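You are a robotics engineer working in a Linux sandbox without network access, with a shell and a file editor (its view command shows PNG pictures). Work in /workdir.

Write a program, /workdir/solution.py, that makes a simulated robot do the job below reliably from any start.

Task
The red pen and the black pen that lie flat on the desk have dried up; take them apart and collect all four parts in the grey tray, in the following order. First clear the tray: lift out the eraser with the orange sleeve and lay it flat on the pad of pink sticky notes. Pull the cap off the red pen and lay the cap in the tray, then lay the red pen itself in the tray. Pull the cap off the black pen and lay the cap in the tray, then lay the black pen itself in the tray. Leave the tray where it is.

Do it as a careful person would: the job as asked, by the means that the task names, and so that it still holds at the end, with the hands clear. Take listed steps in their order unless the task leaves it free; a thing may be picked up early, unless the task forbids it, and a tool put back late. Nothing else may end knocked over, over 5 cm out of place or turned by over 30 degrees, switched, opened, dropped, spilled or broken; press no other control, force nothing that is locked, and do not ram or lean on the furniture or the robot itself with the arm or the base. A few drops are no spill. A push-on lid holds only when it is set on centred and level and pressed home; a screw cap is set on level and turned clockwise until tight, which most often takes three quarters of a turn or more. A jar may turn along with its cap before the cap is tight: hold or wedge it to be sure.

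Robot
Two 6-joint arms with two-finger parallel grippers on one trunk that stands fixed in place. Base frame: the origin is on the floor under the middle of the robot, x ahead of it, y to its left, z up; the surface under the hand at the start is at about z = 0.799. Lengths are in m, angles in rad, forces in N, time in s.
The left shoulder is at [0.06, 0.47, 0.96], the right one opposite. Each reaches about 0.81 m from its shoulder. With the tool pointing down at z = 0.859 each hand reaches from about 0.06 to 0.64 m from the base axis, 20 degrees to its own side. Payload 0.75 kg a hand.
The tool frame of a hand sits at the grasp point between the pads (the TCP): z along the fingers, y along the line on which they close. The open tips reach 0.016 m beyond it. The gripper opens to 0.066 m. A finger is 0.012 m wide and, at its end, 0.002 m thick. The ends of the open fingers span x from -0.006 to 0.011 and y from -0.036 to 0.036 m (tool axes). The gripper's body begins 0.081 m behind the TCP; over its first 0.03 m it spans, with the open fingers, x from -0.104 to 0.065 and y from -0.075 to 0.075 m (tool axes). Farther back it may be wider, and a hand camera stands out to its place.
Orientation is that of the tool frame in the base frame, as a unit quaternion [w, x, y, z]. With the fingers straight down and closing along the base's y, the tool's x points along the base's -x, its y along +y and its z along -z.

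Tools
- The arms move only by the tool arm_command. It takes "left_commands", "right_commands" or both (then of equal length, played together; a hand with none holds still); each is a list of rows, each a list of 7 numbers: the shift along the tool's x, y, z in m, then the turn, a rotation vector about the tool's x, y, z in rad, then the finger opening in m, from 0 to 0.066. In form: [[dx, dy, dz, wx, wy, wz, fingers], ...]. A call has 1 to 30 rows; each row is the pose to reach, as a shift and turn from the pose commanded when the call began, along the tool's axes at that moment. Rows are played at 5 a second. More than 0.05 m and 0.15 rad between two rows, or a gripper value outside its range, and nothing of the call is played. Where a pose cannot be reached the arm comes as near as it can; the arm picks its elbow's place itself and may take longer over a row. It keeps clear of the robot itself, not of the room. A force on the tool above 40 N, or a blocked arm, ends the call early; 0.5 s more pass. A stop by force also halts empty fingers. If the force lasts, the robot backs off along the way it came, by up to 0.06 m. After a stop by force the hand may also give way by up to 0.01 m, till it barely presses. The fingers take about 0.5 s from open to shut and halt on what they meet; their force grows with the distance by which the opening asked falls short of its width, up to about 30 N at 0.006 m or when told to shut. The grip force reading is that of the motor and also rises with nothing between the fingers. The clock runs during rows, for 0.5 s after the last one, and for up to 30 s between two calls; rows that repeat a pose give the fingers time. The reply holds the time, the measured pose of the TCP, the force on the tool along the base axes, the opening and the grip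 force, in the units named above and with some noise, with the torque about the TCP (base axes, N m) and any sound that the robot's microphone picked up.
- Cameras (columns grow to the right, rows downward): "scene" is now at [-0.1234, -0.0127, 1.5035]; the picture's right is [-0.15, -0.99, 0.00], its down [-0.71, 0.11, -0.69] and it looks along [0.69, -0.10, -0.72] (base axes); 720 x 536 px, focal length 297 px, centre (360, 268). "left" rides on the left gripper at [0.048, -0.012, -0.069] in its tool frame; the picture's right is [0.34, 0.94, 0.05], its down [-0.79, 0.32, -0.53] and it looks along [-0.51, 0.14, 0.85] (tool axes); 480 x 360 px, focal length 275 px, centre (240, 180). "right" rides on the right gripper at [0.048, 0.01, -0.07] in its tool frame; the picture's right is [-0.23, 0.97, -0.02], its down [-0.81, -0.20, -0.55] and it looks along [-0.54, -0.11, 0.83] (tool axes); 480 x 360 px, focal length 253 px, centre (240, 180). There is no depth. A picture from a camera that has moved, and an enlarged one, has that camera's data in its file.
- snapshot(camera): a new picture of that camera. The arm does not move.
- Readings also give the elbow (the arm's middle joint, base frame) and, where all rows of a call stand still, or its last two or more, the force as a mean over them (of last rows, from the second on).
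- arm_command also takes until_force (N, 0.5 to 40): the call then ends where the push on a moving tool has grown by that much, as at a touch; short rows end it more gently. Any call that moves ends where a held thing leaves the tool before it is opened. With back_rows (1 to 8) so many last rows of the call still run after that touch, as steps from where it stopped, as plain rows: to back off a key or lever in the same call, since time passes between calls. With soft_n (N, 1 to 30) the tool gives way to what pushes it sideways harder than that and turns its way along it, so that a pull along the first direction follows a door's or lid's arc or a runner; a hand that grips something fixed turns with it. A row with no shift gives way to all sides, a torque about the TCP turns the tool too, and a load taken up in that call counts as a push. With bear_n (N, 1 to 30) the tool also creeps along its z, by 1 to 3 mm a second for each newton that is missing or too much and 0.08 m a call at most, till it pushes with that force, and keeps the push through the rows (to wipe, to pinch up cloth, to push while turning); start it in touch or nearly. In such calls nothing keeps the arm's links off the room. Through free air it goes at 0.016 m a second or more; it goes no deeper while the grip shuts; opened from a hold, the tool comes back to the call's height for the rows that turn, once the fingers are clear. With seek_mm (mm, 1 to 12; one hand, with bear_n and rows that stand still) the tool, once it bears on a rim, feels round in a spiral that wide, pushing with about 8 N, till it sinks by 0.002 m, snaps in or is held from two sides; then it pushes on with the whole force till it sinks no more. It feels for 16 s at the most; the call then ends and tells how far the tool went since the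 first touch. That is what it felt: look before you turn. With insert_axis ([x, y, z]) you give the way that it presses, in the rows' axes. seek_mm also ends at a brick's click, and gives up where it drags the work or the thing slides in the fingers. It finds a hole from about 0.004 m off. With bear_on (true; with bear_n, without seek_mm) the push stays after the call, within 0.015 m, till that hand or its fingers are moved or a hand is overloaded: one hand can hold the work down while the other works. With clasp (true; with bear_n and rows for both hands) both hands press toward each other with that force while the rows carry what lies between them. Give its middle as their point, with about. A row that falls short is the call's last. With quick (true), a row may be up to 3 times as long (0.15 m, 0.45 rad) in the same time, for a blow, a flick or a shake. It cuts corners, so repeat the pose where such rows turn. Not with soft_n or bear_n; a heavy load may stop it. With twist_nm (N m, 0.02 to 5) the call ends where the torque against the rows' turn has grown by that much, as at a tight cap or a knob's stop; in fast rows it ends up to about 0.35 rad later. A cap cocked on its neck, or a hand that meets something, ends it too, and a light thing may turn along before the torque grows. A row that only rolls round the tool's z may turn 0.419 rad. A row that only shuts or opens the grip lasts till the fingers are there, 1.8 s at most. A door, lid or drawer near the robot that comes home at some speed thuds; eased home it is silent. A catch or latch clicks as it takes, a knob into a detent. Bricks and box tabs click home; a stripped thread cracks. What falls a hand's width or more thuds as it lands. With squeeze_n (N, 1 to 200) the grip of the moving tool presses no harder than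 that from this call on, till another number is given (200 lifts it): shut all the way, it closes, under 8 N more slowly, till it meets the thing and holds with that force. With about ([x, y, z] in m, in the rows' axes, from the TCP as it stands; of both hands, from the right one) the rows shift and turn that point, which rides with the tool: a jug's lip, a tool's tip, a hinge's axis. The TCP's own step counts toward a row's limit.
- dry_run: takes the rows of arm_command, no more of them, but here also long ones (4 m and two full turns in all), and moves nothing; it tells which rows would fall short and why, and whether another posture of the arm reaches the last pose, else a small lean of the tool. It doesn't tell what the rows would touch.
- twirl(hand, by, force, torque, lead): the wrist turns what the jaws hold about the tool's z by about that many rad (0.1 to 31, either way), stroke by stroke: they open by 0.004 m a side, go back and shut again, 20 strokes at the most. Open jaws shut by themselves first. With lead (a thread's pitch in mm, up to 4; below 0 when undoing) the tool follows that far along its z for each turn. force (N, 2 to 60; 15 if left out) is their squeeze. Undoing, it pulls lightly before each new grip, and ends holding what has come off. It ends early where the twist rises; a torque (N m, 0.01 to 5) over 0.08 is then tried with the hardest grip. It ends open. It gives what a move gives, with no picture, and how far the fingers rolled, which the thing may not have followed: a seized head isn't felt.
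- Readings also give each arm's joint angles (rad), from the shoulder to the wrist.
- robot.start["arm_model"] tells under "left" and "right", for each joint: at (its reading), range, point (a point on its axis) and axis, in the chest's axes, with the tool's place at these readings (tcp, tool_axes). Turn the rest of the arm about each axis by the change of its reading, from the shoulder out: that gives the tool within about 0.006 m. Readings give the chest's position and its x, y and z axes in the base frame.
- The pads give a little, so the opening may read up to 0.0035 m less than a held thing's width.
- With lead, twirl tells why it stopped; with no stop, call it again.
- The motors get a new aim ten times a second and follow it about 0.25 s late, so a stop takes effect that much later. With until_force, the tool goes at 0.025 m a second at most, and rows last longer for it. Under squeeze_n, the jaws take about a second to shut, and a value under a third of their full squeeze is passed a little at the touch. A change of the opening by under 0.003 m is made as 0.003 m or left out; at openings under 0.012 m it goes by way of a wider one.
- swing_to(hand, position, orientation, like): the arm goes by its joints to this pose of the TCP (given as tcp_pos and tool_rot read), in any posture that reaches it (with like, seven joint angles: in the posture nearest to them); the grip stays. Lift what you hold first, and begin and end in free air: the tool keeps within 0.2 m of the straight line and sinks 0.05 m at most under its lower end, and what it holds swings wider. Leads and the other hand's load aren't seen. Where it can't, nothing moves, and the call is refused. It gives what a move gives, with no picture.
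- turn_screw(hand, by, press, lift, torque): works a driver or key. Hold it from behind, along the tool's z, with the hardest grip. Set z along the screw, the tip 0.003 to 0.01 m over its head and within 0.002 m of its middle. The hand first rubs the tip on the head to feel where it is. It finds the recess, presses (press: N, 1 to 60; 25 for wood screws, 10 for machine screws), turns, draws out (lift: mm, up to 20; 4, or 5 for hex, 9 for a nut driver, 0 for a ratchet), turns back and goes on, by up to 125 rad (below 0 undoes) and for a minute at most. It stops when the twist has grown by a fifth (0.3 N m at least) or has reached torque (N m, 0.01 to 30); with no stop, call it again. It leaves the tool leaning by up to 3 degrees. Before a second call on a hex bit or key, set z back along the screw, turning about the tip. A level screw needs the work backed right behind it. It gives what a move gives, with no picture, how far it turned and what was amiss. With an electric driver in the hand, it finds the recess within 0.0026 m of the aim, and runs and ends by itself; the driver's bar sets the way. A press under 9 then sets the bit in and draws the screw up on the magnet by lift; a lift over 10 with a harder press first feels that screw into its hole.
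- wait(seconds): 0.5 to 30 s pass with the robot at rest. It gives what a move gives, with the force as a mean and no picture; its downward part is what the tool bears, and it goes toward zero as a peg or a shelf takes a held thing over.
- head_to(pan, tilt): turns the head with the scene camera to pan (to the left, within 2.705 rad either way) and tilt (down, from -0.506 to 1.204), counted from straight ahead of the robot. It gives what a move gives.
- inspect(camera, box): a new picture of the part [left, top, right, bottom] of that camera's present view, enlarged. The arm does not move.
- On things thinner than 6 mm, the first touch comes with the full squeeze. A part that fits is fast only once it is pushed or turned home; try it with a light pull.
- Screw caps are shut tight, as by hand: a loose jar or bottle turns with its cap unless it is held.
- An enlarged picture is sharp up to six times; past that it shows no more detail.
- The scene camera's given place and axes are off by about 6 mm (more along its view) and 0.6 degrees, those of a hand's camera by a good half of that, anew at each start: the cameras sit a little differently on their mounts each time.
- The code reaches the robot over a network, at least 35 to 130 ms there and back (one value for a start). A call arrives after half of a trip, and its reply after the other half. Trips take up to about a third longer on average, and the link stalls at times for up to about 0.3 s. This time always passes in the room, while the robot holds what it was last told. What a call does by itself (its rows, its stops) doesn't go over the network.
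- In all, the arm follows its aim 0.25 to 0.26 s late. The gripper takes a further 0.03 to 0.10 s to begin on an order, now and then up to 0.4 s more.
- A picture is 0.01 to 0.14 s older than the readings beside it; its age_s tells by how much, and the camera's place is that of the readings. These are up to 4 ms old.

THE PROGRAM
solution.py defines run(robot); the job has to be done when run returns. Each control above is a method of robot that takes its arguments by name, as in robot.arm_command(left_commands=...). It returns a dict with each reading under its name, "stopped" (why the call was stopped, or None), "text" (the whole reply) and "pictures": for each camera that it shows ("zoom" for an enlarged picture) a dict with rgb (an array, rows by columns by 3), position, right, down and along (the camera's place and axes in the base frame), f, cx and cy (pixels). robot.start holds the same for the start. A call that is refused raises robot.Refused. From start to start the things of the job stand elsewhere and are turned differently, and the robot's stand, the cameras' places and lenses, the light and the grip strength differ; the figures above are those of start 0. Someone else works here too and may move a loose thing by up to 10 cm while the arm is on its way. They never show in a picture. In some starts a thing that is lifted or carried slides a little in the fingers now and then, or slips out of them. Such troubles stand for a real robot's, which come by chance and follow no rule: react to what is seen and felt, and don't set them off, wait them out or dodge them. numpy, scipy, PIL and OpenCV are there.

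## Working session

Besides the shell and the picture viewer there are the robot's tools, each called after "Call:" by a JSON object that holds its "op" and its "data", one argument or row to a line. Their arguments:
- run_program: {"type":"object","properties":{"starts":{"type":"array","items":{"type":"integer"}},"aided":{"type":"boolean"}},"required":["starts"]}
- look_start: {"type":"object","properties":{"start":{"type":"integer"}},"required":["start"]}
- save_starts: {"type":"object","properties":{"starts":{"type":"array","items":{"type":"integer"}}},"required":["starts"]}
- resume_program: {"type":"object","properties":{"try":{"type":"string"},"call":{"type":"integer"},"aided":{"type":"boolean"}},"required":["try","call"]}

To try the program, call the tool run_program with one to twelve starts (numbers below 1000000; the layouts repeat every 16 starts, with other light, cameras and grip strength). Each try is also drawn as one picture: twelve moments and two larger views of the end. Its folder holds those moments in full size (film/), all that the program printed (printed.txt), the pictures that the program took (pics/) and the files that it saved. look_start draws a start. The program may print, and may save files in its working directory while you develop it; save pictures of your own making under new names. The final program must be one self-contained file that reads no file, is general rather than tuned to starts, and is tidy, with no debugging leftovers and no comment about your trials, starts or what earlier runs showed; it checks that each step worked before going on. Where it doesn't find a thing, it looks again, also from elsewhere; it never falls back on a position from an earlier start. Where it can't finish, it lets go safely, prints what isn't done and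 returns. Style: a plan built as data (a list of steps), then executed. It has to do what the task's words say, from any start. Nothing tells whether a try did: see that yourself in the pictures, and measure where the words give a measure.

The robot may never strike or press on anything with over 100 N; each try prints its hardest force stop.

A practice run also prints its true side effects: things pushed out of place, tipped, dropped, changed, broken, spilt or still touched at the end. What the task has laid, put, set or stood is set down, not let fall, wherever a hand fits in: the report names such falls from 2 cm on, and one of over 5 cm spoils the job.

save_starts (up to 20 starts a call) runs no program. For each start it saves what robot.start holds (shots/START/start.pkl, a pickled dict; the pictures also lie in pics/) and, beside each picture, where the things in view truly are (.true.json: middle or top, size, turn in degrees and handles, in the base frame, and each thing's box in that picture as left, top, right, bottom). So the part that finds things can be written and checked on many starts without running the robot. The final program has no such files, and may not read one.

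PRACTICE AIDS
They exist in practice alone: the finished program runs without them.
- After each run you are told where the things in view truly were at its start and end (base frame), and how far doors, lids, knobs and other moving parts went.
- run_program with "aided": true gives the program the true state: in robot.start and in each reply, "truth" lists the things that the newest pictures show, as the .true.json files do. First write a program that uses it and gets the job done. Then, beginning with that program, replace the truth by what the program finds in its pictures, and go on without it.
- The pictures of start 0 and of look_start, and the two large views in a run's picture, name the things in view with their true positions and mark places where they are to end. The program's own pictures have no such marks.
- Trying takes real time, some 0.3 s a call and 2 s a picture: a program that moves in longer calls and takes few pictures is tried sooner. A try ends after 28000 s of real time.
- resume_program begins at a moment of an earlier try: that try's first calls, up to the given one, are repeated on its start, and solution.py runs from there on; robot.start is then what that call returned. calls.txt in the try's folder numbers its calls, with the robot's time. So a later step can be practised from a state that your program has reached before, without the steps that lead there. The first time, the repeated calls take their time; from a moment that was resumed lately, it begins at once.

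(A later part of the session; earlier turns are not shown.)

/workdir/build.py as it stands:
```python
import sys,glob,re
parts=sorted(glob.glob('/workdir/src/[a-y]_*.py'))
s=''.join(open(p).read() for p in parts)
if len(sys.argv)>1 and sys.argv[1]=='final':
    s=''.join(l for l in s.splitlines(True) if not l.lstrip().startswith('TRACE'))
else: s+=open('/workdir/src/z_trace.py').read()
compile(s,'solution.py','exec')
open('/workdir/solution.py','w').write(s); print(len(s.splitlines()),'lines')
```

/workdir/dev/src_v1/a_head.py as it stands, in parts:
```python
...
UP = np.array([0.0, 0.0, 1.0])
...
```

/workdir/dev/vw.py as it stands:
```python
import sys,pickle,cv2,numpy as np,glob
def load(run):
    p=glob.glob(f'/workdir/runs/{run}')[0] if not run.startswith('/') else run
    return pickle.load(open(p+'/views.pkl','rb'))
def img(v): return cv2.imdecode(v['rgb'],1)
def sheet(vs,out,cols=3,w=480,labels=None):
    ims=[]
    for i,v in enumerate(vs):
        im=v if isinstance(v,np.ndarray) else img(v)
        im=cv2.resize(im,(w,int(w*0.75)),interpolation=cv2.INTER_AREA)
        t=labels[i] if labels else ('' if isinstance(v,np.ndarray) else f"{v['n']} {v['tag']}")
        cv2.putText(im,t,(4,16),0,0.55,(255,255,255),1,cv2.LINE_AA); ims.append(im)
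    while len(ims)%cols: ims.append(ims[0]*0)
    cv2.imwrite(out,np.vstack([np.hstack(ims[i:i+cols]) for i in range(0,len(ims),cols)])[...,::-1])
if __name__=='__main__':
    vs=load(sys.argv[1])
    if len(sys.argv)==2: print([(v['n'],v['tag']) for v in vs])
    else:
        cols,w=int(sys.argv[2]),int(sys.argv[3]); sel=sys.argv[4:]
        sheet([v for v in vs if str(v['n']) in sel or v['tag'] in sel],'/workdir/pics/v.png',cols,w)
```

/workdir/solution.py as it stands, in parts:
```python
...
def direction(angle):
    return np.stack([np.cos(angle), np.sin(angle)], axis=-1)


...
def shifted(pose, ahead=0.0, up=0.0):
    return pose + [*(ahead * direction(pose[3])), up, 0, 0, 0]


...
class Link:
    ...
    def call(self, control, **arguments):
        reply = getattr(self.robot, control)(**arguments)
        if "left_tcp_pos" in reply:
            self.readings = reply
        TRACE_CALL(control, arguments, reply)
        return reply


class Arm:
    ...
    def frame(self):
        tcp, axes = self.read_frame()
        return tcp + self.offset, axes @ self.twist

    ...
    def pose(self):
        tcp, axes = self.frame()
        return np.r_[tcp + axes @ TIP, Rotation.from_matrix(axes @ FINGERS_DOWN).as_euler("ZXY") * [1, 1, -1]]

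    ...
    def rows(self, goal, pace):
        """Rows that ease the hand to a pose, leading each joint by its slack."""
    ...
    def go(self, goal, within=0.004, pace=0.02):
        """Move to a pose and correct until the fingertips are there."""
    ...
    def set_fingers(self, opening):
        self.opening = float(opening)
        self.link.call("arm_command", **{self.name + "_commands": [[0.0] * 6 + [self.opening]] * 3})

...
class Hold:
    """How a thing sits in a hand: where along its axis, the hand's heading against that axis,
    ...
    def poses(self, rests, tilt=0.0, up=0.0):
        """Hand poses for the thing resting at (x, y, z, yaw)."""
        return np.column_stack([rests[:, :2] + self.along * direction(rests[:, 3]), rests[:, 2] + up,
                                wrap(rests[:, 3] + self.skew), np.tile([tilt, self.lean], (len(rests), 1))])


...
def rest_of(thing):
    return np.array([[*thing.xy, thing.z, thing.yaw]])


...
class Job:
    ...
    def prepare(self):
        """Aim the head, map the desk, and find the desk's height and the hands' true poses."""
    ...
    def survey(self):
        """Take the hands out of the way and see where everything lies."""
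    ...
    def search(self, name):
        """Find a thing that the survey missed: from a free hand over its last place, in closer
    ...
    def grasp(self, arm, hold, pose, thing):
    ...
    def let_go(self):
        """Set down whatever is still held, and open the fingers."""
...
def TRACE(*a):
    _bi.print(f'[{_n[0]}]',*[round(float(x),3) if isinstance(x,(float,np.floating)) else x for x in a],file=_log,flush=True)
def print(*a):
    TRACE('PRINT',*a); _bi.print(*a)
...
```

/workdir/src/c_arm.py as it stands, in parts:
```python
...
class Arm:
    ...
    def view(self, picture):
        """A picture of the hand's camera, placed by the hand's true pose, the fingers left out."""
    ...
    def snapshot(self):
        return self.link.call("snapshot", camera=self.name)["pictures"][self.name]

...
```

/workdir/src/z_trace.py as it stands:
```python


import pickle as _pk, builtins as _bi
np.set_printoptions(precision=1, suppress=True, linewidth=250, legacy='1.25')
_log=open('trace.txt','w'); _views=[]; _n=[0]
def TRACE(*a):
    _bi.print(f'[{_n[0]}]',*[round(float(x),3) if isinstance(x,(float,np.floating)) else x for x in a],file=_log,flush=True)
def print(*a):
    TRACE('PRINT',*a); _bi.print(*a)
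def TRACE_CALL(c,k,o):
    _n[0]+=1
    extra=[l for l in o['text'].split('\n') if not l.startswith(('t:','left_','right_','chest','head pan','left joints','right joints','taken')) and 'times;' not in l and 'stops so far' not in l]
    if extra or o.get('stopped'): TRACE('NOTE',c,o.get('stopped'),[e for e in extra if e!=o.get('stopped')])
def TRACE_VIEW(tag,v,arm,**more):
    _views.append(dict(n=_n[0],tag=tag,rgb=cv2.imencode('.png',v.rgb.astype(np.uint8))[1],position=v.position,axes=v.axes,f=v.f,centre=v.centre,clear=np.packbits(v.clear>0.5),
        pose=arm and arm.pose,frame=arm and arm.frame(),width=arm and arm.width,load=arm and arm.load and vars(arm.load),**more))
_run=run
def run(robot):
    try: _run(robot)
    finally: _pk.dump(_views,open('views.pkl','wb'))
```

View /workdir/pics/v.png

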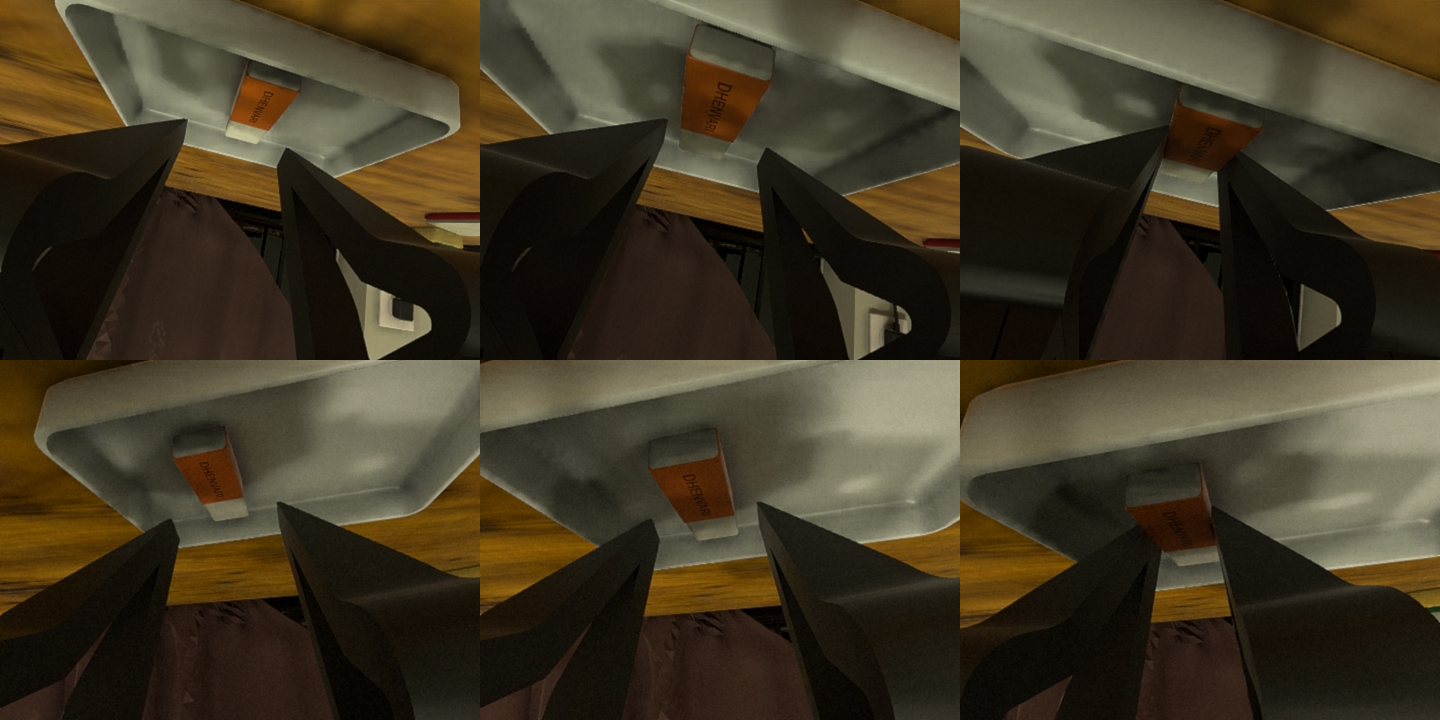

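```bash
cd /workdir && for r in 007_start0 008_start1 008_start2 008_start5 008_start8; do grep "] desk" runs/$r/trace.txt | cut -c1-200; python3 - $r <<'EOF'
import sys,re
arm=None;out=[]
for l in open(f'runs/{sys.argv[1]}/trace.txt'):
    m=re.search(r'move (\w+)',l)
    if m: arm=m[1]
    if 'grasped' in l:
        z=float(re.findall(r'[-\d.]+',l.split(') ')[-1])[-1]); out.append(f"{arm[0]}:{re.search(chr(39)+'(.*?)'+chr(39),l)[1].split()[-1][:3]} {z}")
print('   ',out)
EOF
done
cat >> build.py <<'EOF'

if len(sys.argv)>2:
    open('/workdir/solution.py','a').write('\n'+open(sys.argv[2]).read())
EOF
cat > dev/x1.py <<'EOF'
# hold force: both hands on the barrel, pull until it slides
def _run(robot):
    job=Job(robot); job.prepare()
    L,R=job.arms
    for lean,deep in ((36,0),(36,0.010),(47,0.0)):
        job.survey(); pen=job.things['black pen']
        rest=rest_of(pen)
        job.doubted=pen
        hl=Hold('black barrel',-0.045,0,np.radians(lean),0.008); hr=Hold('black barrel',-0.005,np.pi,np.radians(lean),0.008)
        hr=Hold('black cap',0.040,np.pi,np.radians(lean),0.012)
        try:
            job.grasp(L,hl,hl.poses(rest)[0],pen); job.grasp(R,hr,hr.poses(rest)[0],pen)
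            for _ in range(2):
                job.link.call("arm_command", **{a.name + "_commands": a.rows(np.r_[a.pose[:2],job.desk_z+0.02,a.pose[3:]], 0.004) for a in job.arms})
            if deep:
                for a in job.arms:
                    ld,a.load=a.load,None
                    a.set_fingers(a.width+0.008); a.go(shifted(a.pose,0.004,-deep),0.002); a.set_fingers(0); a.load=ld
            s=np.linalg.norm(L.pose[:2]-R.pose[:2]); line=R.pose
            for k in range(14):
                d=R.frame()[1].T@np.r_[-direction(line[3]),0]
                o=job.link.call('arm_command',right_commands=[[*(d*0.002*i),0,0,0,0] for i in (1,2,3)])
                ap=np.linalg.norm(L.pose[:2]-R.pose[:2])-s
                TRACE('X',lean,deep,round(ap*1000,1),L.pose[:3]*1000,R.pose[:3]*1000,o['left_contact_force'],o['right_contact_force'],o['left_gripper_force'],o['right_gripper_force'],L.width,R.width)
                if ap>0.004: break
            if 'pop' in o['text']: break
            L.go(L.pose); R.go(shifted(R.pose,0.008))
        except Setback as e: TRACE('X',e)
        job.let_go()
EOF
python3 build.py exp dev/x1.py
```

```text
[13] desk 804.049 [(array([-1.8, -0.7,  1.3]), array([-13.6,  -4.3,  -0.4])), (array([-2.3,  2.3,  5.2]), array([-15.3,   3.2,   0.4]))]
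    ['r:era 1.4', 'r:pen -2.8', 'l:bar -2.4', 'r:cap -2.0', 'r:bar -2.2', 'l:bar -1.7', 'r:cap -1.5', 'r:bar -2.6', 'r:bar -1.2']
[13] desk 799.404 [(array([ 1.4,  2.2, -0.5]), array([10.6, -2.8, -0.9])), (array([ 1.4, -0.9, -1.9]), array([ 9.4, -9.8,  0.9]))]
    ['r:era 1.5', 'l:bar 2.9', 'r:cap 1.8', 'r:pen 2.0', 'l:bar 2.7', 'r:cap 1.9', 'l:bar 2.7', 'r:cap 2.0', 'r:pen 1.8', 'l:bar 2.3', 'r:cap 1.6', 'r:bar 1.8', 'l:bar 2.7', 'r:cap 1.9', 'r:bar 1.9']
[13] desk 806.687 [(array([-5.1,  3.2,  3.1]), array([ 5.2,  8.4, -0. ])), (array([-0.3, -1.8,  3.4]), array([5.9, 1.6, 0. ]))]
    ['r:era 2.4', 'r:pen 0.9', 'l:bar 1.4', 'l:bar 0.7', 'r:cap 1.1', 'r:bar 1.3', 'l:bar 1.0', 'r:cap 1.6', 'r:bar 1.2']
[13] desk 796.249 [(array([-2.8,  1.8,  1.1]), array([16.7, 14.7, -0.2])), (array([ 5.1, -1.8,  2. ]), array([17.4,  7.6,  0.2]))]
    ['r:era 2.0', 'l:era 1.8', 'r:pen 2.2', 'l:bar 3.1', 'r:cap 2.3', 'r:bar 2.3', 'l:bar 2.6', 'r:cap 2.4', 'r:bar 2.1']
[13] desk 806.888 [(array([-0.8,  2.5,  2.1]), array([1.2, 8.7, 1.4])), (array([ 1.7,  0.3, -2.3]), array([-6.1, -0.1, -1.4]))]
    ['l:era 4.4', 'l:bar 1.3', 'r:cap 1.0', 'l:cap 1.8', 'l:bar 1.1', 'l:bar 0.9', 'r:cap 0.3', 'l:cap 1.1']
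1261 lines
```

Call:
{"op": "run_program", "data": {
  "starts": [1],
  "aided": true
}}

```text
start 1: the program ran to its end; ended at 72 s after 62 calls; force stops 0; side effects: pen black is still touched; pen black/cap is still touched; picture: runs/009_start1/film.png
truly, at the start (base frame, m): eraser middle [0.595, -0.019, 0.813], turned 19.0 degrees; pink sticky notes middle [0.422, 0.062, 0.809], turned -59.0 degrees; red pen middle [0.452, -0.08, 0.809], turned -8.0 degrees; grey stamp tray middle [0.595, -0.019, 0.815], turned 19.0 degrees; grey stamp tray top [0.595, -0.019, 0.808], turned 19.0 degrees; black pen middle [0.381, -0.084, 0.809], turned 12.0 degrees; black pen cap middle [0.392, -0.135, 0.81], turned 12.0 degrees; red pen cap middle [0.446, -0.131, 0.81], turned -8.0 degrees; stamped sheet middle [0.618, -0.332, 0.804], its own corners [[0.518, -0.228, 0.806], [0.518, -0.441, 0.804], [0.722, -0.439, 0.807], [0.717, -0.224, 0.804]], 100% lying open
truly, at the end (base frame, m): eraser middle [0.595, -0.019, 0.813], turned 19.0 degrees; pink sticky notes middle [0.422, 0.062, 0.809], turned -59.0 degrees; red pen middle [0.452, -0.08, 0.809], turned -8.0 degrees; grey stamp tray middle [0.595, -0.019, 0.815], turned 19.0 degrees; grey stamp tray top [0.595, -0.019, 0.808], turned 19.0 degrees; black pen middle [0.383, -0.089, 0.835], turned 13.0 degrees; black pen cap middle [0.403, -0.169, 0.837], turned 10.0 degrees; red pen cap middle [0.446, -0.131, 0.81], turned -8.0 degrees; stamped sheet middle [0.618, -0.332, 0.804], its own corners [[0.518, -0.228, 0.806], [0.518, -0.441, 0.804], [0.722, -0.439, 0.807], [0.717, -0.224, 0.804]], 100% lying open; violet ink pad lid middle [0.553, -0.527, 0.816], turned to -0.0 degrees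 (shut 0.0, open 178.0); violet ink pad middle [0.553, -0.528, 0.809], turned -133.0 degrees; blank white sheet middle [0.574, 0.34, 0.804], its own corners [[0.49, 0.437, 0.807], [0.51, 0.228, 0.808], [0.657, 0.242, 0.804], [0.638, 0.451, 0.804]], 100% lying open
truly, parts that move: violet ink pad lid turns from 0 (shut) to 178 (open) degrees: -0 at the start, -0 to -0 on the way, -0 at the end; red ink pad lid turns from 0 (shut) to 178 (open) degrees: -0 at the start, -0 to -0 on the way, -0 at the end
```

```bash
cd /workdir && grep "] X\|NOTE" runs/009_start1/trace.txt | cut -c1-200; sed -n '/^\[85\]/,/^\[93\]/p;/^\[180\]/,/^\[188\]/p;/^\[238\]/,/^\[245\]/p;/^\[332\]/,/^\[339\]/p' runs/008_start1/trace.txt | cut -c1-160;  python3 dev/vw.py 008_start1 3 480 72 86 181 222 239 333
```

```text
[57] X 36 0 -0.3 [383.4 -58.3 821. ] [ 399.  -135.   821.5] [0.8, -4.9, -6.0] [7.6, 11.3, -10.9] 19.8 19.6 0.007 0.012
[58] X 36 0 0.0 [383.8 -58.8 823.1] [ 399.6 -135.7  823.9] [1.7, -6.2, -5.0] [11.5, 16.4, -9.5] 20.0 19.8 0.007 0.012
[59] X 36 0 -0.2 [383.1 -61.  825.7] [ 398.7 -137.8  827. ] [3.5, -10.1, -4.1] [12.3, 22.0, -9.9] 19.7 20.1 0.007 0.012
[60] X 36 0 -0.3 [382.2 -63.  827.5] [ 398.4 -139.5  828.9] [4.4, -13.3, -5.0] [11.0, 24.6, -7.9] 19.9 19.9 0.007 0.012
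[61] X 36 0 0.0 [381.3 -65.1 829.4] [ 397.2 -142.   831. ] [5.0, -17.2, -4.8] [10.5, 27.3, -8.8] 20.7 19.5 0.007 0.012
[62] NOTE arm_command None ['heard: pop']
[62] X 36 0 30.4 [388.  -59.2 828.5] [ 412.9 -165.2  827.8] [7.3, -10.5, -3.6] [14.2, 9.5, -8.9] 19.8 20.1 0.007 0.012
[85] grasped Hold(name='red cap', along=0.047, skew=3.141592653589793, lean=0.6283185307179586, width=0.012) 0.012 [1.1 1.7 1.8]
[88]   move right [ 456.8 -152.3  802.2] [82.6  0.9 35.4] err [-4.4  8.7  3.1] [ 0.7 -0.   0.9] [15.1, 17.3, -11.0] 0.012
[88] pull -0.034 [463.4 -58.4 804.7] [0.4, -6.5, -5.5] 0.007
[89]   move right [ 455.9 -159.1  802.2] [82.6  0.9 35.4] err [-5.3  9.5  6.2] [ 0.9 -0.1  0.5] [7.7, 21.4, -9.1] 0.012
[89] pull 0.428 [459.5 -63.8 807.3] [2.4, -14.3, -6.4] 0.007
[90]   move right [ 455.1 -165.3  802.2] [82.6  0.9 35.4] err [-3.9  3.8  1.9] [ 1.  -0.2  0.4] [9.3, 24.0, -5.5] 0.012
[90] pull 10.056 [457.8 -65.9 808.3] [2.6, -13.1, -6.0] 0.007
[91]   move right [ 453.5 -177.   802.2] [82.6  0.9 35.4] err [ 3.3 -3.5  1.5] [-0.5 -0.1 -0.1] [10.7, 21.1, -7.1] 0.013
[91] pull 29.942 [459.7 -64.8 808. ] [3.5, -14.2, -6.3] 0.006
[92] NOTE arm_command stopped in row 4 (right hand): the held thing left the tool; the commanded pose is now the measured one []
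[92]   move right [ 451.2 -194.9  802.2] [82.6  0.9 35.4] err [ 11.9 -15.1   2.6] [-2.  -0.7 -0.5] [-0.1, 0.7, 0.6] 0.0
[93]   move left [469.  -56.5 804. ] [-97.5   0.3  36.8] err [ 0.1 -0.4  3.9] [ 0.  -0.2  0.4] [3.6, -1.8, 13.2] 0.005
[180] grasped Hold(name='red cap', along=0.047, skew=3.141592653589793, lean=0.6283185307179586, width=0.012) 0.012 [-0.4  0.3  1.9]
[183]   move right [ 487.7 -180.6  802.9] [106.   -0.1  36.2] err [-6.3 11.5  1.4] [0.6 0.1 0.4] [14.1, 16.3, -6.0] 0.012
[183] pull 0.04 [456.7 -86.4 805.6] [-2.3, 1.1, -5.1] 0.007
[184]   move right [ 488.3 -182.7  802.9] [106.   -0.1  36.2] err [-7.3 10.9  2.7] [1.  0.3 1. ] [4.7, 18.9, -4.3] 0.012
[184] pull -0.012 [456.1 -89.3 807.9] [1.8, -6.4, -6.0] 0.007
[185]   move right [ 489.  -185.2  802.9] [106.   -0.1  36.2] err [-7.8 10.5  1.8] [0.9 0.2 0.8] [9.6, 26.8, -3.6] 0.012
[185] pull 0.557 [455.8 -91.7 809.7] [5.7, -11.2, -6.4] 0.006
[186]   move right [ 489.8 -187.8  802.9] [106.   -0.1  36.2] err [ 2.3 -7.7 -0.8] [ 0.1 -0.1 -0.4] [-11.5, 13.8, -2.1] 0.012
[186] pull 23.757 [458.1 -90.9 810.7] [7.9, -11.4, -6.2] 0.007
[187]   move right [ 496.2 -210.   802.9] [106.   -0.1  36.2] err [ 6.8 -6.4 -0.5] [-1.1 -0.3 -0.8] [9.2, 16.1, -5.9] 0.009
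[187] pull 47.455 [458.2 -90.4 810.5] [7.4, -12.7, -4.7] 0.007
[188] NOTE arm_command stopped in row 4 (right hand): the held thing left the tool; the commanded pose is now the measured one []
[238] grasped Hold(name='red cap', along=0.047, skew=3.141592653589793, lean=0.6283185307179586, width=0.012) 0.012 [-1.4  0.6  2. ]
[241]   move right [ 493.4 -201.6  803. ] [107.8  -0.1  36.5] err [-7.3 11.9  0.1] [0.4 0.5 0.6] [12.7, 13.2, -5.9] 0.012
[241] pull -0.359 [ 460.  -108.5  804.6] [-2.5, -0.2, -5.2] 0.007
[242]   move right [ 493.8 -203.   803. ] [107.8  -0.1  36.5] err [ 3.  -7.8 -1.3] [-0.1 -0.1 -0.3] [14.5, 7.8, -4.4] 0.012
[242] pull 23.011 [ 462.8 -107.7  805.4] [0.1, 0.8, -0.6] 0.006
[243]   move right [ 501.  -225.3  803. ] [107.8  -0.1  36.5] err [-6.  11.7 -0.4] [0.8 0.1 0.3] [12.2, 15.4, -6.4] 0.012
[243] pull 23.124 [ 460.  -110.6  806.9] [1.9, -6.3, 0.4] 0.006
[244]   move right [ 501.6 -227.2  803. ] [107.8  -0.1  36.5] err [-6.8  9.3  1. ] [1.  0.5 0.8] [-0.7, 18.4, -6.0] 0.012
[244] pull 24.415 [ 459.  -113.8  808.9] [5.6, -12.8, -5.5] 0.007
[245] NOTE arm_command stopped in row 4 (left hand): the held thing left the tool; the commanded pose is now the measured one []
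[332] grasped Hold(name='red cap', along=0.047, skew=3.141592653589793, lean=0.6283185307179586, width=0.012) 0.012 [-0.3  0.8  1.6]
[335]   move right [ 483.4 -175.7  801.3] [105.5   0.3  36.3] err [-6.3 11.6  1.9] [0.7 0.4 0.6] [15.3, 16.6, -7.8] 0.012
[335] pull -0.126 [454.6 -82.6 804.6] [-1.1, -3.1, -4.4] 0.007
[336]   move right [ 484.  -177.8  801.3] [105.5   0.3  36.3] err [-7.1 10.9  3.7] [1.1 0.1 0.9] [9.7, 22.1, -6.9] 0.012
[336] pull 0.147 [453.5 -85.4 806.2] [2.4, -9.7, -5.7] 0.007
[337]   move right [ 484.7 -180.3  801.3] [105.5   0.3  36.3] err [-7.8 10.4  1.9] [0.9 0.1 0.7] [7.0, 26.3, -0.9] 0.012
[337] pull 0.958 [453.1 -87.6 807.9] [5.2, -13.9, -6.4] 0.007
[338]   move right [ 485.4 -183.   801.3] [105.5   0.3  36.3] err [-9.1 11.4  2. ] [1.6 0.2 0.3] [-25.5, 19.5, 2.3] 0.012
[338] pull 1.618 [452.3 -88.7 808.7] [5.8, -16.6, -7.5] 0.007
[339] NOTE arm_command None ['heard: pop']
```

View /workdir/pics/v.png

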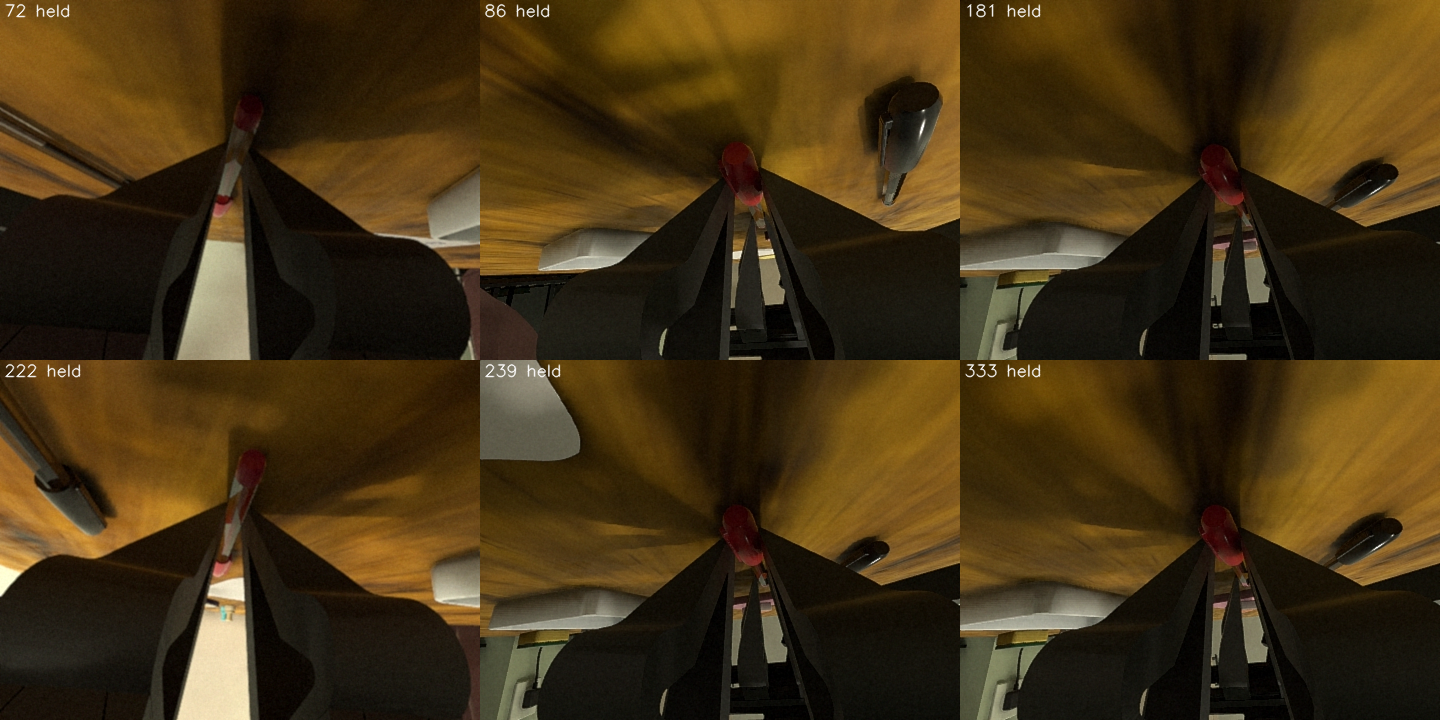

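```bash
cd /workdir && cat > dev/x1.py <<'EOF'
def _run(robot):
    job=Job(robot); job.prepare()
    L,R=job.arms
    for lean,deep,aR,sgn in ((47,0,-0.0,-1),(47,0.008,-0.0,-1),(41,0.0,0.05,1),(41,0.008,0.05,1)):
        job.survey(); pen=job.things['black pen']
        rest=rest_of(pen)
        job.doubted=pen
        hl=Hold('black barrel',-0.042,0,np.radians(lean),0.008)
        hr=Hold('black cap',aR,np.pi,np.radians(lean),0.012)
        try:
            job.grasp(L,hl,hl.poses(rest)[0],pen); job.grasp(R,hr,hr.poses(rest)[0],pen)
            for _ in range(2):
                job.link.call("arm_command", **{a.name + "_commands": a.rows(np.r_[a.pose[:2],job.desk_z+0.02,a.pose[3:]], 0.004) for a in job.arms})
            if deep:
                for a in job.arms:
                    ld,a.load=a.load,None
                    a.set_fingers(a.width+0.008); a.go(shifted(a.pose,0.004,-deep),0.002); a.set_fingers(0); a.load=ld
                    TRACE_VIEW("held", a.view(a.snapshot()), a)
            s=np.linalg.norm(L.pose[:2]-R.pose[:2]); line=R.pose
            for k in range(24):
                d=R.frame()[1].T@np.r_[sgn*direction(line[3]),0]
                o=job.link.call('arm_command',right_commands=[[*(d*0.0015*i),0,0,0,0] for i in (1,2,3,3,3)])
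                ap=np.linalg.norm(L.pose[:2]-R.pose[:2])-s
                TRACE('X',lean,deep,round(ap*1000,1),L.pose[:3]*1000,R.pose[:3]*1000,o['left_contact_force'],o['right_contact_force'],o['left_gripper_force'],o['right_gripper_force'])
                if abs(ap)>0.004: break
            L.go(L.pose); R.go(shifted(R.pose,-sgn*0.008))
        except Setback as e: TRACE('X',e)
        job.let_go()
EOF
python3 build.py exp dev/x1.py
```

```text
1261 lines
```

Call:
{"op": "run_program", "data": {
  "starts": [1],
  "aided": true
}}

```text
start 1: the program ran to its end; ended at 380 s after 334 calls; force stops 1, the hardest at 48 N; side effects: the hand isn't clear of pen black; picture: runs/010_start1/film.png
truly, at the start (base frame, m): eraser middle [0.595, -0.019, 0.813], turned 19.0 degrees; pink sticky notes middle [0.422, 0.062, 0.809], turned -59.0 degrees; red pen middle [0.452, -0.08, 0.809], turned -8.0 degrees; grey stamp tray middle [0.595, -0.019, 0.815], turned 19.0 degrees; grey stamp tray top [0.595, -0.019, 0.808], turned 19.0 degrees; black pen middle [0.381, -0.084, 0.809], turned 12.0 degrees; black pen cap middle [0.392, -0.135, 0.81], turned 12.0 degrees; red pen cap middle [0.446, -0.131, 0.81], turned -8.0 degrees; stamped sheet middle [0.618, -0.332, 0.804], its own corners [[0.518, -0.228, 0.806], [0.518, -0.441, 0.804], [0.722, -0.439, 0.807], [0.717, -0.224, 0.804]], 100% lying open
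truly, at the end (base frame, m): eraser middle [0.595, -0.019, 0.813], turned 19.0 degrees; pink sticky notes middle [0.422, 0.062, 0.809], turned -59.0 degrees; red pen middle [0.452, -0.08, 0.809], turned -8.0 degrees; grey stamp tray middle [0.595, -0.019, 0.815], turned 19.0 degrees; grey stamp tray top [0.595, -0.019, 0.808], turned 19.0 degrees; black pen middle [0.393, -0.091, 0.809], turned 18.0 degrees; black pen cap middle [0.41, -0.14, 0.81], turned 18.0 degrees; red pen cap middle [0.446, -0.131, 0.81], turned -8.0 degrees; stamped sheet middle [0.618, -0.332, 0.804], its own corners [[0.518, -0.228, 0.806], [0.518, -0.441, 0.804], [0.722, -0.439, 0.807], [0.717, -0.224, 0.804]], 100% lying open; violet ink pad lid middle [0.553, -0.527, 0.816], turned to -0.0 degrees (shut 0.0, open 178.0); violet ink pad middle [0.553, -0.528, 0.809], turned -133.0 degrees; blank white sheet middle [0.574, 0.34, 0.804], its own corners [[0.49, 0.437, 0.807], [0.51, 0.228, 0.808], [0.657, 0.242, 0.804], [0.638, 0.451, 0.804]], 100% lying open
truly, parts that move: violet ink pad lid turns from 0 (shut) to 178 (open) degrees: -0 at the start, -0 to -0 on the way, -0 at the end; red ink pad lid turns from 0 (shut) to 178 (open) degrees: -0 at the start, -0 to -0 on the way, -0 at the end
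```

```bash
cd /workdir && grep "] X\|NOTE" runs/010_start1/trace.txt | cut -c1-200
```

```text
[53] X 47 0 0.1 [388.  -64.2 821.5] [ 396.4 -101.5  821.2] [0.1, -3.3, -5.8] [6.6, 10.4, -13.8] 20.1 19.8
[54] X 47 0 -0.3 [388.2 -65.2 822.7] [ 396.5 -102.1  822.5] [0.3, -4.6, -4.5] [10.1, 13.9, -12.8] 20.0 19.5
[55] X 47 0 0.3 [387.5 -66.2 824.6] [ 396.1 -103.7  824.3] [1.6, -7.5, -3.4] [13.2, 18.5, -13.0] 19.7 20.5
[56] X 47 0 -0.2 [386.7 -68.  826.2] [ 395.1 -105.   826.2] [2.3, -10.1, -3.6] [11.5, 21.5, -11.8] 20.3 19.9
[57] X 47 0 0.3 [385.4 -69.6 827.9] [ 394.  -107.   827.8] [3.5, -12.7, -5.0] [11.8, 24.5, -10.9] 20.0 20.6
[58] X 47 0 0.2 [384.8 -70.9 829.5] [ 393.6 -108.2  829.2] [3.8, -14.4, -4.6] [9.0, 25.1, -11.3] 20.2 20.0
[59] X 47 0 0.3 [384.2 -72.5 831.1] [ 393.  -109.9  831.2] [4.7, -16.6, -4.2] [10.2, 29.4, -10.8] 20.4 20.1
[60] X 47 0 0.2 [383.5 -73.8 832.9] [ 392.3 -111.1  832.8] [4.2, -19.1, -4.6] [10.4, 32.0, -10.8] 20.2 20.2
[61] X 47 0 9.0 [385.2 -72.8 833.1] [ 396.2 -118.6  833.9] [5.5, -17.0, -4.9] [10.2, 28.0, -8.2] 20.2 20.3
[149] X 47 0.008 -0.1 [387.8 -82.2 810. ] [ 396.7 -113.3  810.5] [-0.3, -3.4, -2.4] [-12.3, -4.2, 3.1] 19.9 19.9
[150] X 47 0.008 -0.5 [387.4 -83.1 810.6] [ 395.9 -113.9  810.7] [2.4, -5.5, -2.2] [-8.4, 1.4, 2.8] 19.9 20.4
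[151] X 47 0.008 -0.6 [386.8 -84.5 811.6] [ 395.5 -115.1  811.9] [0.3, -6.0, -3.8] [-2.0, 9.3, 2.2] 20.1 19.4
[152] X 47 0.008 -0.6 [386.5 -85.4 812.4] [ 395.4 -116.   812.2] [1.7, -8.0, -9.8] [-0.6, 13.1, 2.2] 20.3 20.2
[153] X 47 0.008 -0.6 [386.1 -86.3 813.2] [ 395.2 -116.8  812.6] [4.0, -10.9, -10.2] [5.8, 19.6, -0.2] 19.9 20.2
[154] X 47 0.008 0.1 [386.3 -87.6 814.9] [ 395.2 -118.8  812.9] [5.2, -14.2, -11.4] [1.2, 19.9, 0.7] 20.6 20.3
[155] X 47 0.008 3.1 [386.1 -87.8 815.8] [ 396.  -121.9  812.6] [5.2, -15.4, -9.8] [3.6, 22.3, -1.7] 19.5 20.3
[156] X 47 0.008 8.0 [386.  -88.  815.9] [ 397.3 -126.8  811.8] [4.2, -15.2, -10.8] [7.0, 22.8, -2.9] 19.7 20.0
[225] X 41 0.0 -0.0 [377.1 -72.6 818.9] [ 404.7 -159.1  818.7] [-1.6, -0.1, -8.3] [-1.5, -4.6, -10.0] 19.9 20.9
[226] X 41 0.0 -0.3 [378.  -71.7 818.6] [ 405.7 -158.   818.6] [-0.9, 0.8, -7.2] [0.0, -6.3, -8.8] 19.8 19.4
[227] X 41 0.0 -0.2 [379.5 -70.4 818.4] [ 407.2 -156.7  818.8] [-0.3, 1.1, -6.8] [-1.1, -11.8, -7.3] 20.2 20.2
[228] X 41 0.0 -0.2 [381.1 -69.2 818.2] [ 409.  -155.4  819.2] [7.8, -6.1, -3.5] [-2.6, -14.4, -7.1] 20.2 20.2
[229] X 41 0.0 -0.4 [381.8 -68.5 818. ] [ 409.3 -154.7  819.6] [7.2, -4.5, -3.7] [-1.5, -16.5, -4.9] 19.8 20.0
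[230] X 41 0.0 -0.2 [382.2 -67.3 817.2] [ 410.  -153.7  819.2] [6.3, -0.8, -5.3] [-1.9, -20.5, -4.5] 20.2 20.2
[231] X 41 0.0 -0.3 [382.7 -66.5 816.7] [ 410.4 -152.7  818.8] [5.2, 1.9, -4.2] [-1.2, -22.6, -4.6] 20.1 19.7
[232] X 41 0.0 -1.2 [383.9 -64.9 815.7] [ 411.7 -150.2  819.5] [3.2, 5.5, -4.3] [-0.9, -27.4, -4.0] 19.9 20.4
[233] X 41 0.0 -2.7 [384.3 -63.2 814.5] [ 411.8 -146.9  820.1] [1.3, 7.5, -4.9] [-0.3, -27.2, -2.8] 19.8 19.8
[234] X 41 0.0 -8.7 [384.1 -63.1 814.4] [ 409.3 -141.3  821.5] [1.9, 7.0, -4.0] [-1.2, -25.7, -2.5] 19.4 20.3
[297] NOTE arm_command stopped in row 1 (right hand): the force on the tool passed its limit at 48 N (the readings are from after the stop); the commanded pose is now the measured one []
[313] X 41 0.008 0.1 [389.6 -68.5 813.8] [ 411.7 -143.1  813. ] [-5.9, 5.9, 0.1] [-12.0, -9.3, 4.8] 19.5 20.1
[314] X 41 0.008 -0.2 [390.4 -67.8 813.5] [ 412.3 -142.1  812.6] [-4.5, 5.5, -0.3] [-9.8, -12.1, 4.5] 20.3 19.8
[315] X 41 0.008 -0.5 [392.  -66.4 813.1] [ 413.9 -140.4  811.5] [-3.6, 6.7, 0.4] [-10.3, -17.3, 5.2] 19.7 20.3
[316] X 41 0.008 -1.0 [393.3 -65.5 813.1] [ 415.2 -139.   810.6] [-3.1, 7.6, -0.3] [-9.4, -18.5, 4.9] 20.2 20.1
[317] X 41 0.008 -2.1 [393.7 -65.  813. ] [ 415.5 -137.4  809.2] [-2.1, 9.1, -0.1] [-10.1, -21.9, 4.3] 19.6 19.8
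[318] X 41 0.008 -5.2 [393.8 -64.9 813. ] [ 414.1 -134.5  808.4] [-3.2, 9.1, 0.1] [-8.2, -20.3, 4.9] 19.6 19.7
```

```bash
cd /workdir && cat > dev/x1.py <<'EOF'
def _run(robot):
    job=Job(robot); job.prepare()
    L,R=job.arms
    for colour,mode in (('black','roll'),('red','yaw')):
        job.survey(); pen=job.things[colour+' pen']
        rest=rest_of(pen); lean=39
        job.doubted=pen
        hl=Hold('black barrel',-0.038,0,np.radians(lean),0.008)
        hr=Hold('black cap',0.04,np.pi,np.radians(lean),0.012)
        try:
            job.grasp(L,hl,hl.poses(rest)[0],pen); job.grasp(R,hr,hr.poses(rest)[0],pen)
            for _ in range(2):
                job.link.call("arm_command", **{a.name + "_commands": a.rows(np.r_[a.pose[:2],job.desk_z+0.012,a.pose[3:]], 0.004)[-1:] for a in job.arms})
            s=np.linalg.norm(L.pose[:2]-R.pose[:2]); line=R.pose
            def rep(tag,o):
                ap=np.linalg.norm(L.pose[:2]-R.pose[:2])-s
                TRACE('X',tag,round(ap*1000,1),L.pose[:3]*1000,R.pose[:3]*1000,np.degrees(R.pose[3:]),o['left_contact_force'],o['right_contact_force'],L.width,R.width)
                return abs(ap)>0.006
            for k in range(10):
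                d=R.frame()[1].T@np.r_[-direction(line[3]),0]
                if rep('pull',job.link.call('arm_command',right_commands=[[*(d*0.0015*i),0,0,0,0] for i in (1,2,3,3,3)])): break
                if k<2: continue
                ax=d if mode=='roll' else R.frame()[1].T@UP
                amp=0.1 if mode=='roll' else 0.04
                if rep(mode,job.link.call('arm_command',about=[0.003,0,0.012],right_commands=[[0,0,0,*(ax*amp*i),0] for i in (1,2,3,3,2,1,0,-1,-2,-3,-3,-2,-1,0,0)])): break
            R.go(shifted(R.pose,-0.03))
        except Setback as e: TRACE('X',e)
        job.capped[colour]=None
        job.let_go()
EOF
python3 build.py exp dev/x1.py
```

```text
1261 lines
```

Call:
{"op": "run_program", "data": {
  "starts": [1],
  "aided": true
}}

```text
start 1: the program ran to its end; ended at 193 s after 157 calls; force stops 0; side effects: the hand isn't clear of pen red/cap; picture: runs/011_start1/film.png
truly, at the start (base frame, m): eraser middle [0.595, -0.019, 0.813], turned 19.0 degrees; pink sticky notes middle [0.422, 0.062, 0.809], turned -59.0 degrees; red pen middle [0.452, -0.08, 0.809], turned -8.0 degrees; grey stamp tray middle [0.595, -0.019, 0.815], turned 19.0 degrees; grey stamp tray top [0.595, -0.019, 0.808], turned 19.0 degrees; black pen middle [0.381, -0.084, 0.809], turned 12.0 degrees; black pen cap middle [0.392, -0.135, 0.81], turned 12.0 degrees; red pen cap middle [0.446, -0.131, 0.81], turned -8.0 degrees; stamped sheet middle [0.618, -0.332, 0.804], its own corners [[0.518, -0.228, 0.806], [0.518, -0.441, 0.804], [0.722, -0.439, 0.807], [0.717, -0.224, 0.804]], 100% lying open
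truly, at the end (base frame, m): eraser middle [0.595, -0.019, 0.813], turned 19.0 degrees; pink sticky notes middle [0.422, 0.062, 0.809], turned -59.0 degrees; red pen middle [0.451, -0.125, 0.809], turned -7.0 degrees; grey stamp tray middle [0.595, -0.019, 0.815], turned 19.0 degrees; black pen middle [0.388, -0.091, 0.808], turned 14.0 degrees; red pen cap middle [0.445, -0.176, 0.81], turned -7.0 degrees; black pen cap middle [0.4, -0.172, 0.81], turned 13.0 degrees; stamped sheet middle [0.618, -0.332, 0.804], its own corners [[0.518, -0.228, 0.806], [0.518, -0.441, 0.804], [0.722, -0.439, 0.807], [0.717, -0.224, 0.804]], 100% lying open; violet ink pad lid middle [0.553, -0.527, 0.816], turned to -0.0 degrees (shut 0.0, open 178.0); violet ink pad middle [0.553, -0.528, 0.809], turned -133.0 degrees; blank white sheet middle [0.574, 0.34, 0.804], its own corners [[0.49, 0.437, 0.807], [0.51, 0.228, 0.808], [0.657, 0.242, 0.804], [0.638, 0.451, 0.804]], 100% lying open; red ink pad lid middle [0.712, 0.287, 0.816], turned to -0.0 degrees (shut 0.0, open 178.0); red ink pad middle [0.713, 0.286, 0.809], turned -39.0 degrees; pink stamp middle [0.726, -0.528, 0.823], turned -50.0 degrees
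truly, parts that move: violet ink pad lid turns from 0 (shut) to 178 (open) degrees: -0 at the start, -0 to -0 on the way, -0 at the end; red ink pad lid turns from 0 (shut) to 178 (open) degrees: -0 at the start, -0 to -0 on the way, -0 at the end
```

```bash
cd /workdir && grep "] X\|NOTE" runs/011_start1/trace.txt | cut -c1-200
```

```text
[54] X pull -0.6 [386.5 -64.3 810.5] [ 401.  -136.1  811.4] [101.4   0.4  38.7] [9.4, -13.5, -5.9] [9.1, 9.3, -10.9] 0.007 0.012
[55] X pull -0.7 [386.7 -64.8 812.6] [ 401.4 -136.5  813.7] [101.7   0.2  38.9] [8.4, -14.1, -6.1] [10.9, 13.4, -11.1] 0.007 0.012
[56] X pull -0.9 [386.4 -65.9 814.3] [ 401.1 -137.5  815.5] [102.    0.2  39.3] [7.3, -14.1, -4.2] [13.4, 18.1, -9.5] 0.007 0.012
[57] X roll 0.9 [388.5 -66.6 819.6] [ 403.9 -139.8  819.2] [101.7   0.2  39.5] [5.5, -10.6, -4.3] [14.2, 13.4, -5.9] 0.007 0.012
[58] X pull 1.1 [388.  -66.9 819.6] [ 403.5 -140.3  819.2] [101.8  -0.   39.5] [5.0, -10.2, -4.2] [12.7, 16.2, -8.1] 0.007 0.012
[59] X roll 3.9 [387.4 -67.2 819.6] [ 404.2 -143.2  821.2] [101.8  -0.   39.5] [5.3, -9.7, -4.4] [13.6, 15.3, -6.2] 0.007 0.012
[60] X pull 3.8 [387.2 -67.4 819.6] [ 403.7 -143.4  821.2] [101.8  -0.   39.5] [4.5, -10.7, -3.8] [11.7, 18.2, -7.2] 0.007 0.012
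[61] X roll 6.6 [387.4 -67.4 821.1] [ 404.3 -146.1  819.9] [101.8   0.2  39.7] [-0.3, -6.0, -3.6] [14.1, 15.3, -6.4] 0.006 0.012
[62] NOTE arm_command None ['heard: pop']
[128] X pull -0.3 [471.6 -57.8 809.2] [ 460.7 -128.9  808.2] [82.6 -0.6 39.1] [-4.5, 3.4, -4.3] [13.3, 10.5, -11.1] 0.007 0.012
[129] X pull -0.2 [469.7 -59.6 809.7] [ 458.8 -130.9  809.2] [82.7 -0.5 39.1] [-3.8, 1.9, -4.4] [15.3, 13.6, -11.3] 0.007 0.012
[130] X pull 0.2 [467.8 -61.2 810.5] [ 457.1 -132.9  810. ] [82.8 -0.4 39.2] [-2.9, -1.6, -4.0] [15.6, 15.4, -9.8] 0.007 0.012
[131] X yaw 0.1 [467.6 -64.1 815. ] [ 457.4 -135.7  822.8] [82.5 -1.2 40.3] [11.5, -14.7, -2.8] [-16.1, -5.9, 0.9] 0.007 0.012
[132] X pull 0.1 [467.5 -64.4 815.2] [ 457.7 -136.   823.3] [83.  -1.3 40.4] [12.8, -16.1, -3.0] [-3.4, 4.9, 0.1] 0.007 0.012
[133] X yaw 2.2 [466.4 -65.3 815.7] [ 456.5 -139.1  822.6] [83.  -1.3 39.8] [9.9, -15.0, -3.2] [-14.6, -2.9, -0.3] 0.007 0.012
[134] X pull 2.3 [466.3 -65.4 815.9] [ 456.5 -139.3  822.8] [83.  -1.1 39.8] [10.8, -15.5, -3.1] [-2.1, 6.7, -1.4] 0.007 0.012
[135] X yaw 4.0 [465.4 -67.1 818.3] [ 455.1 -142.7  823.4] [82.9 -1.1 40.2] [8.7, -13.7, -0.9] [-14.3, -2.3, 0.0] 0.007 0.012
[136] X pull 3.7 [465.4 -67.3 818.6] [ 455.3 -142.6  824.3] [83.1 -1.3 40.5] [8.5, -13.8, -2.7] [-1.8, 8.1, -1.0] 0.007 0.012
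[137] X yaw 6.0 [464.3 -68.4 818.7] [ 454.1 -146.   823.3] [82.8 -1.1 39.9] [7.5, -14.1, -2.5] [-14.4, -1.5, -0.3] 0.007 0.012
```

```bash
cd /workdir && sed -n 124,129p runs/011_start1/calls.txt; cat > dev/raw.py <<'EOF'
import numpy as np
MODE=%s
def run(robot):
    l=np.radians(39); d=np.array([np.cos(l),0,-np.sin(l)]); up=np.array([-np.sin(l),0,-np.cos(l)])
    def ap(o): return np.linalg.norm(np.subtract(o['left_tcp_pos'],o['right_tcp_pos']))
    s=ap(robot.start)
    def rep(o):
        print(round((ap(o)-s)*1000,1),o['left_tcp_pos'][1:],o['right_tcp_pos'][2],o['left_contact_force'],o['right_contact_force'],o['left_width'],o['right_width'],'POP' if 'pop' in o['text'] else '',o['stopped'] or '')
        return ap(o)-s>0.006
    if MODE=='yaw':
        rep(robot.arm_command(left_commands=[[0,0,0,*(up*0.05*i),0] for i in (1,2,3,4)],right_commands=[[0,0,0,*(-up*0.05*i),0] for i in (1,2,3,4)]))
    if MODE in('slow','yaw'):
        for k in range(16):
            rows=[[*(d*0.001*i),0,0,0,0] for i in (1,2,3)]
            if rep(robot.arm_command(left_commands=rows,right_commands=rows)): break
    if MODE=='fast':
        rows=[[*(d*0.03),0,0,0,0]]*2
        rep(robot.arm_command(left_commands=rows,right_commands=rows))
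EOF
python3 -c "open('solution.py','w').write(open('dev/raw.py').read()%repr('slow'))"
```

```text
124 148.3 s arm_command
125 148.5 s snapshot
126 149.3 s arm_command
127 150.1 s arm_command
128 151.8 s arm_command
129 153.4 s arm_command
```

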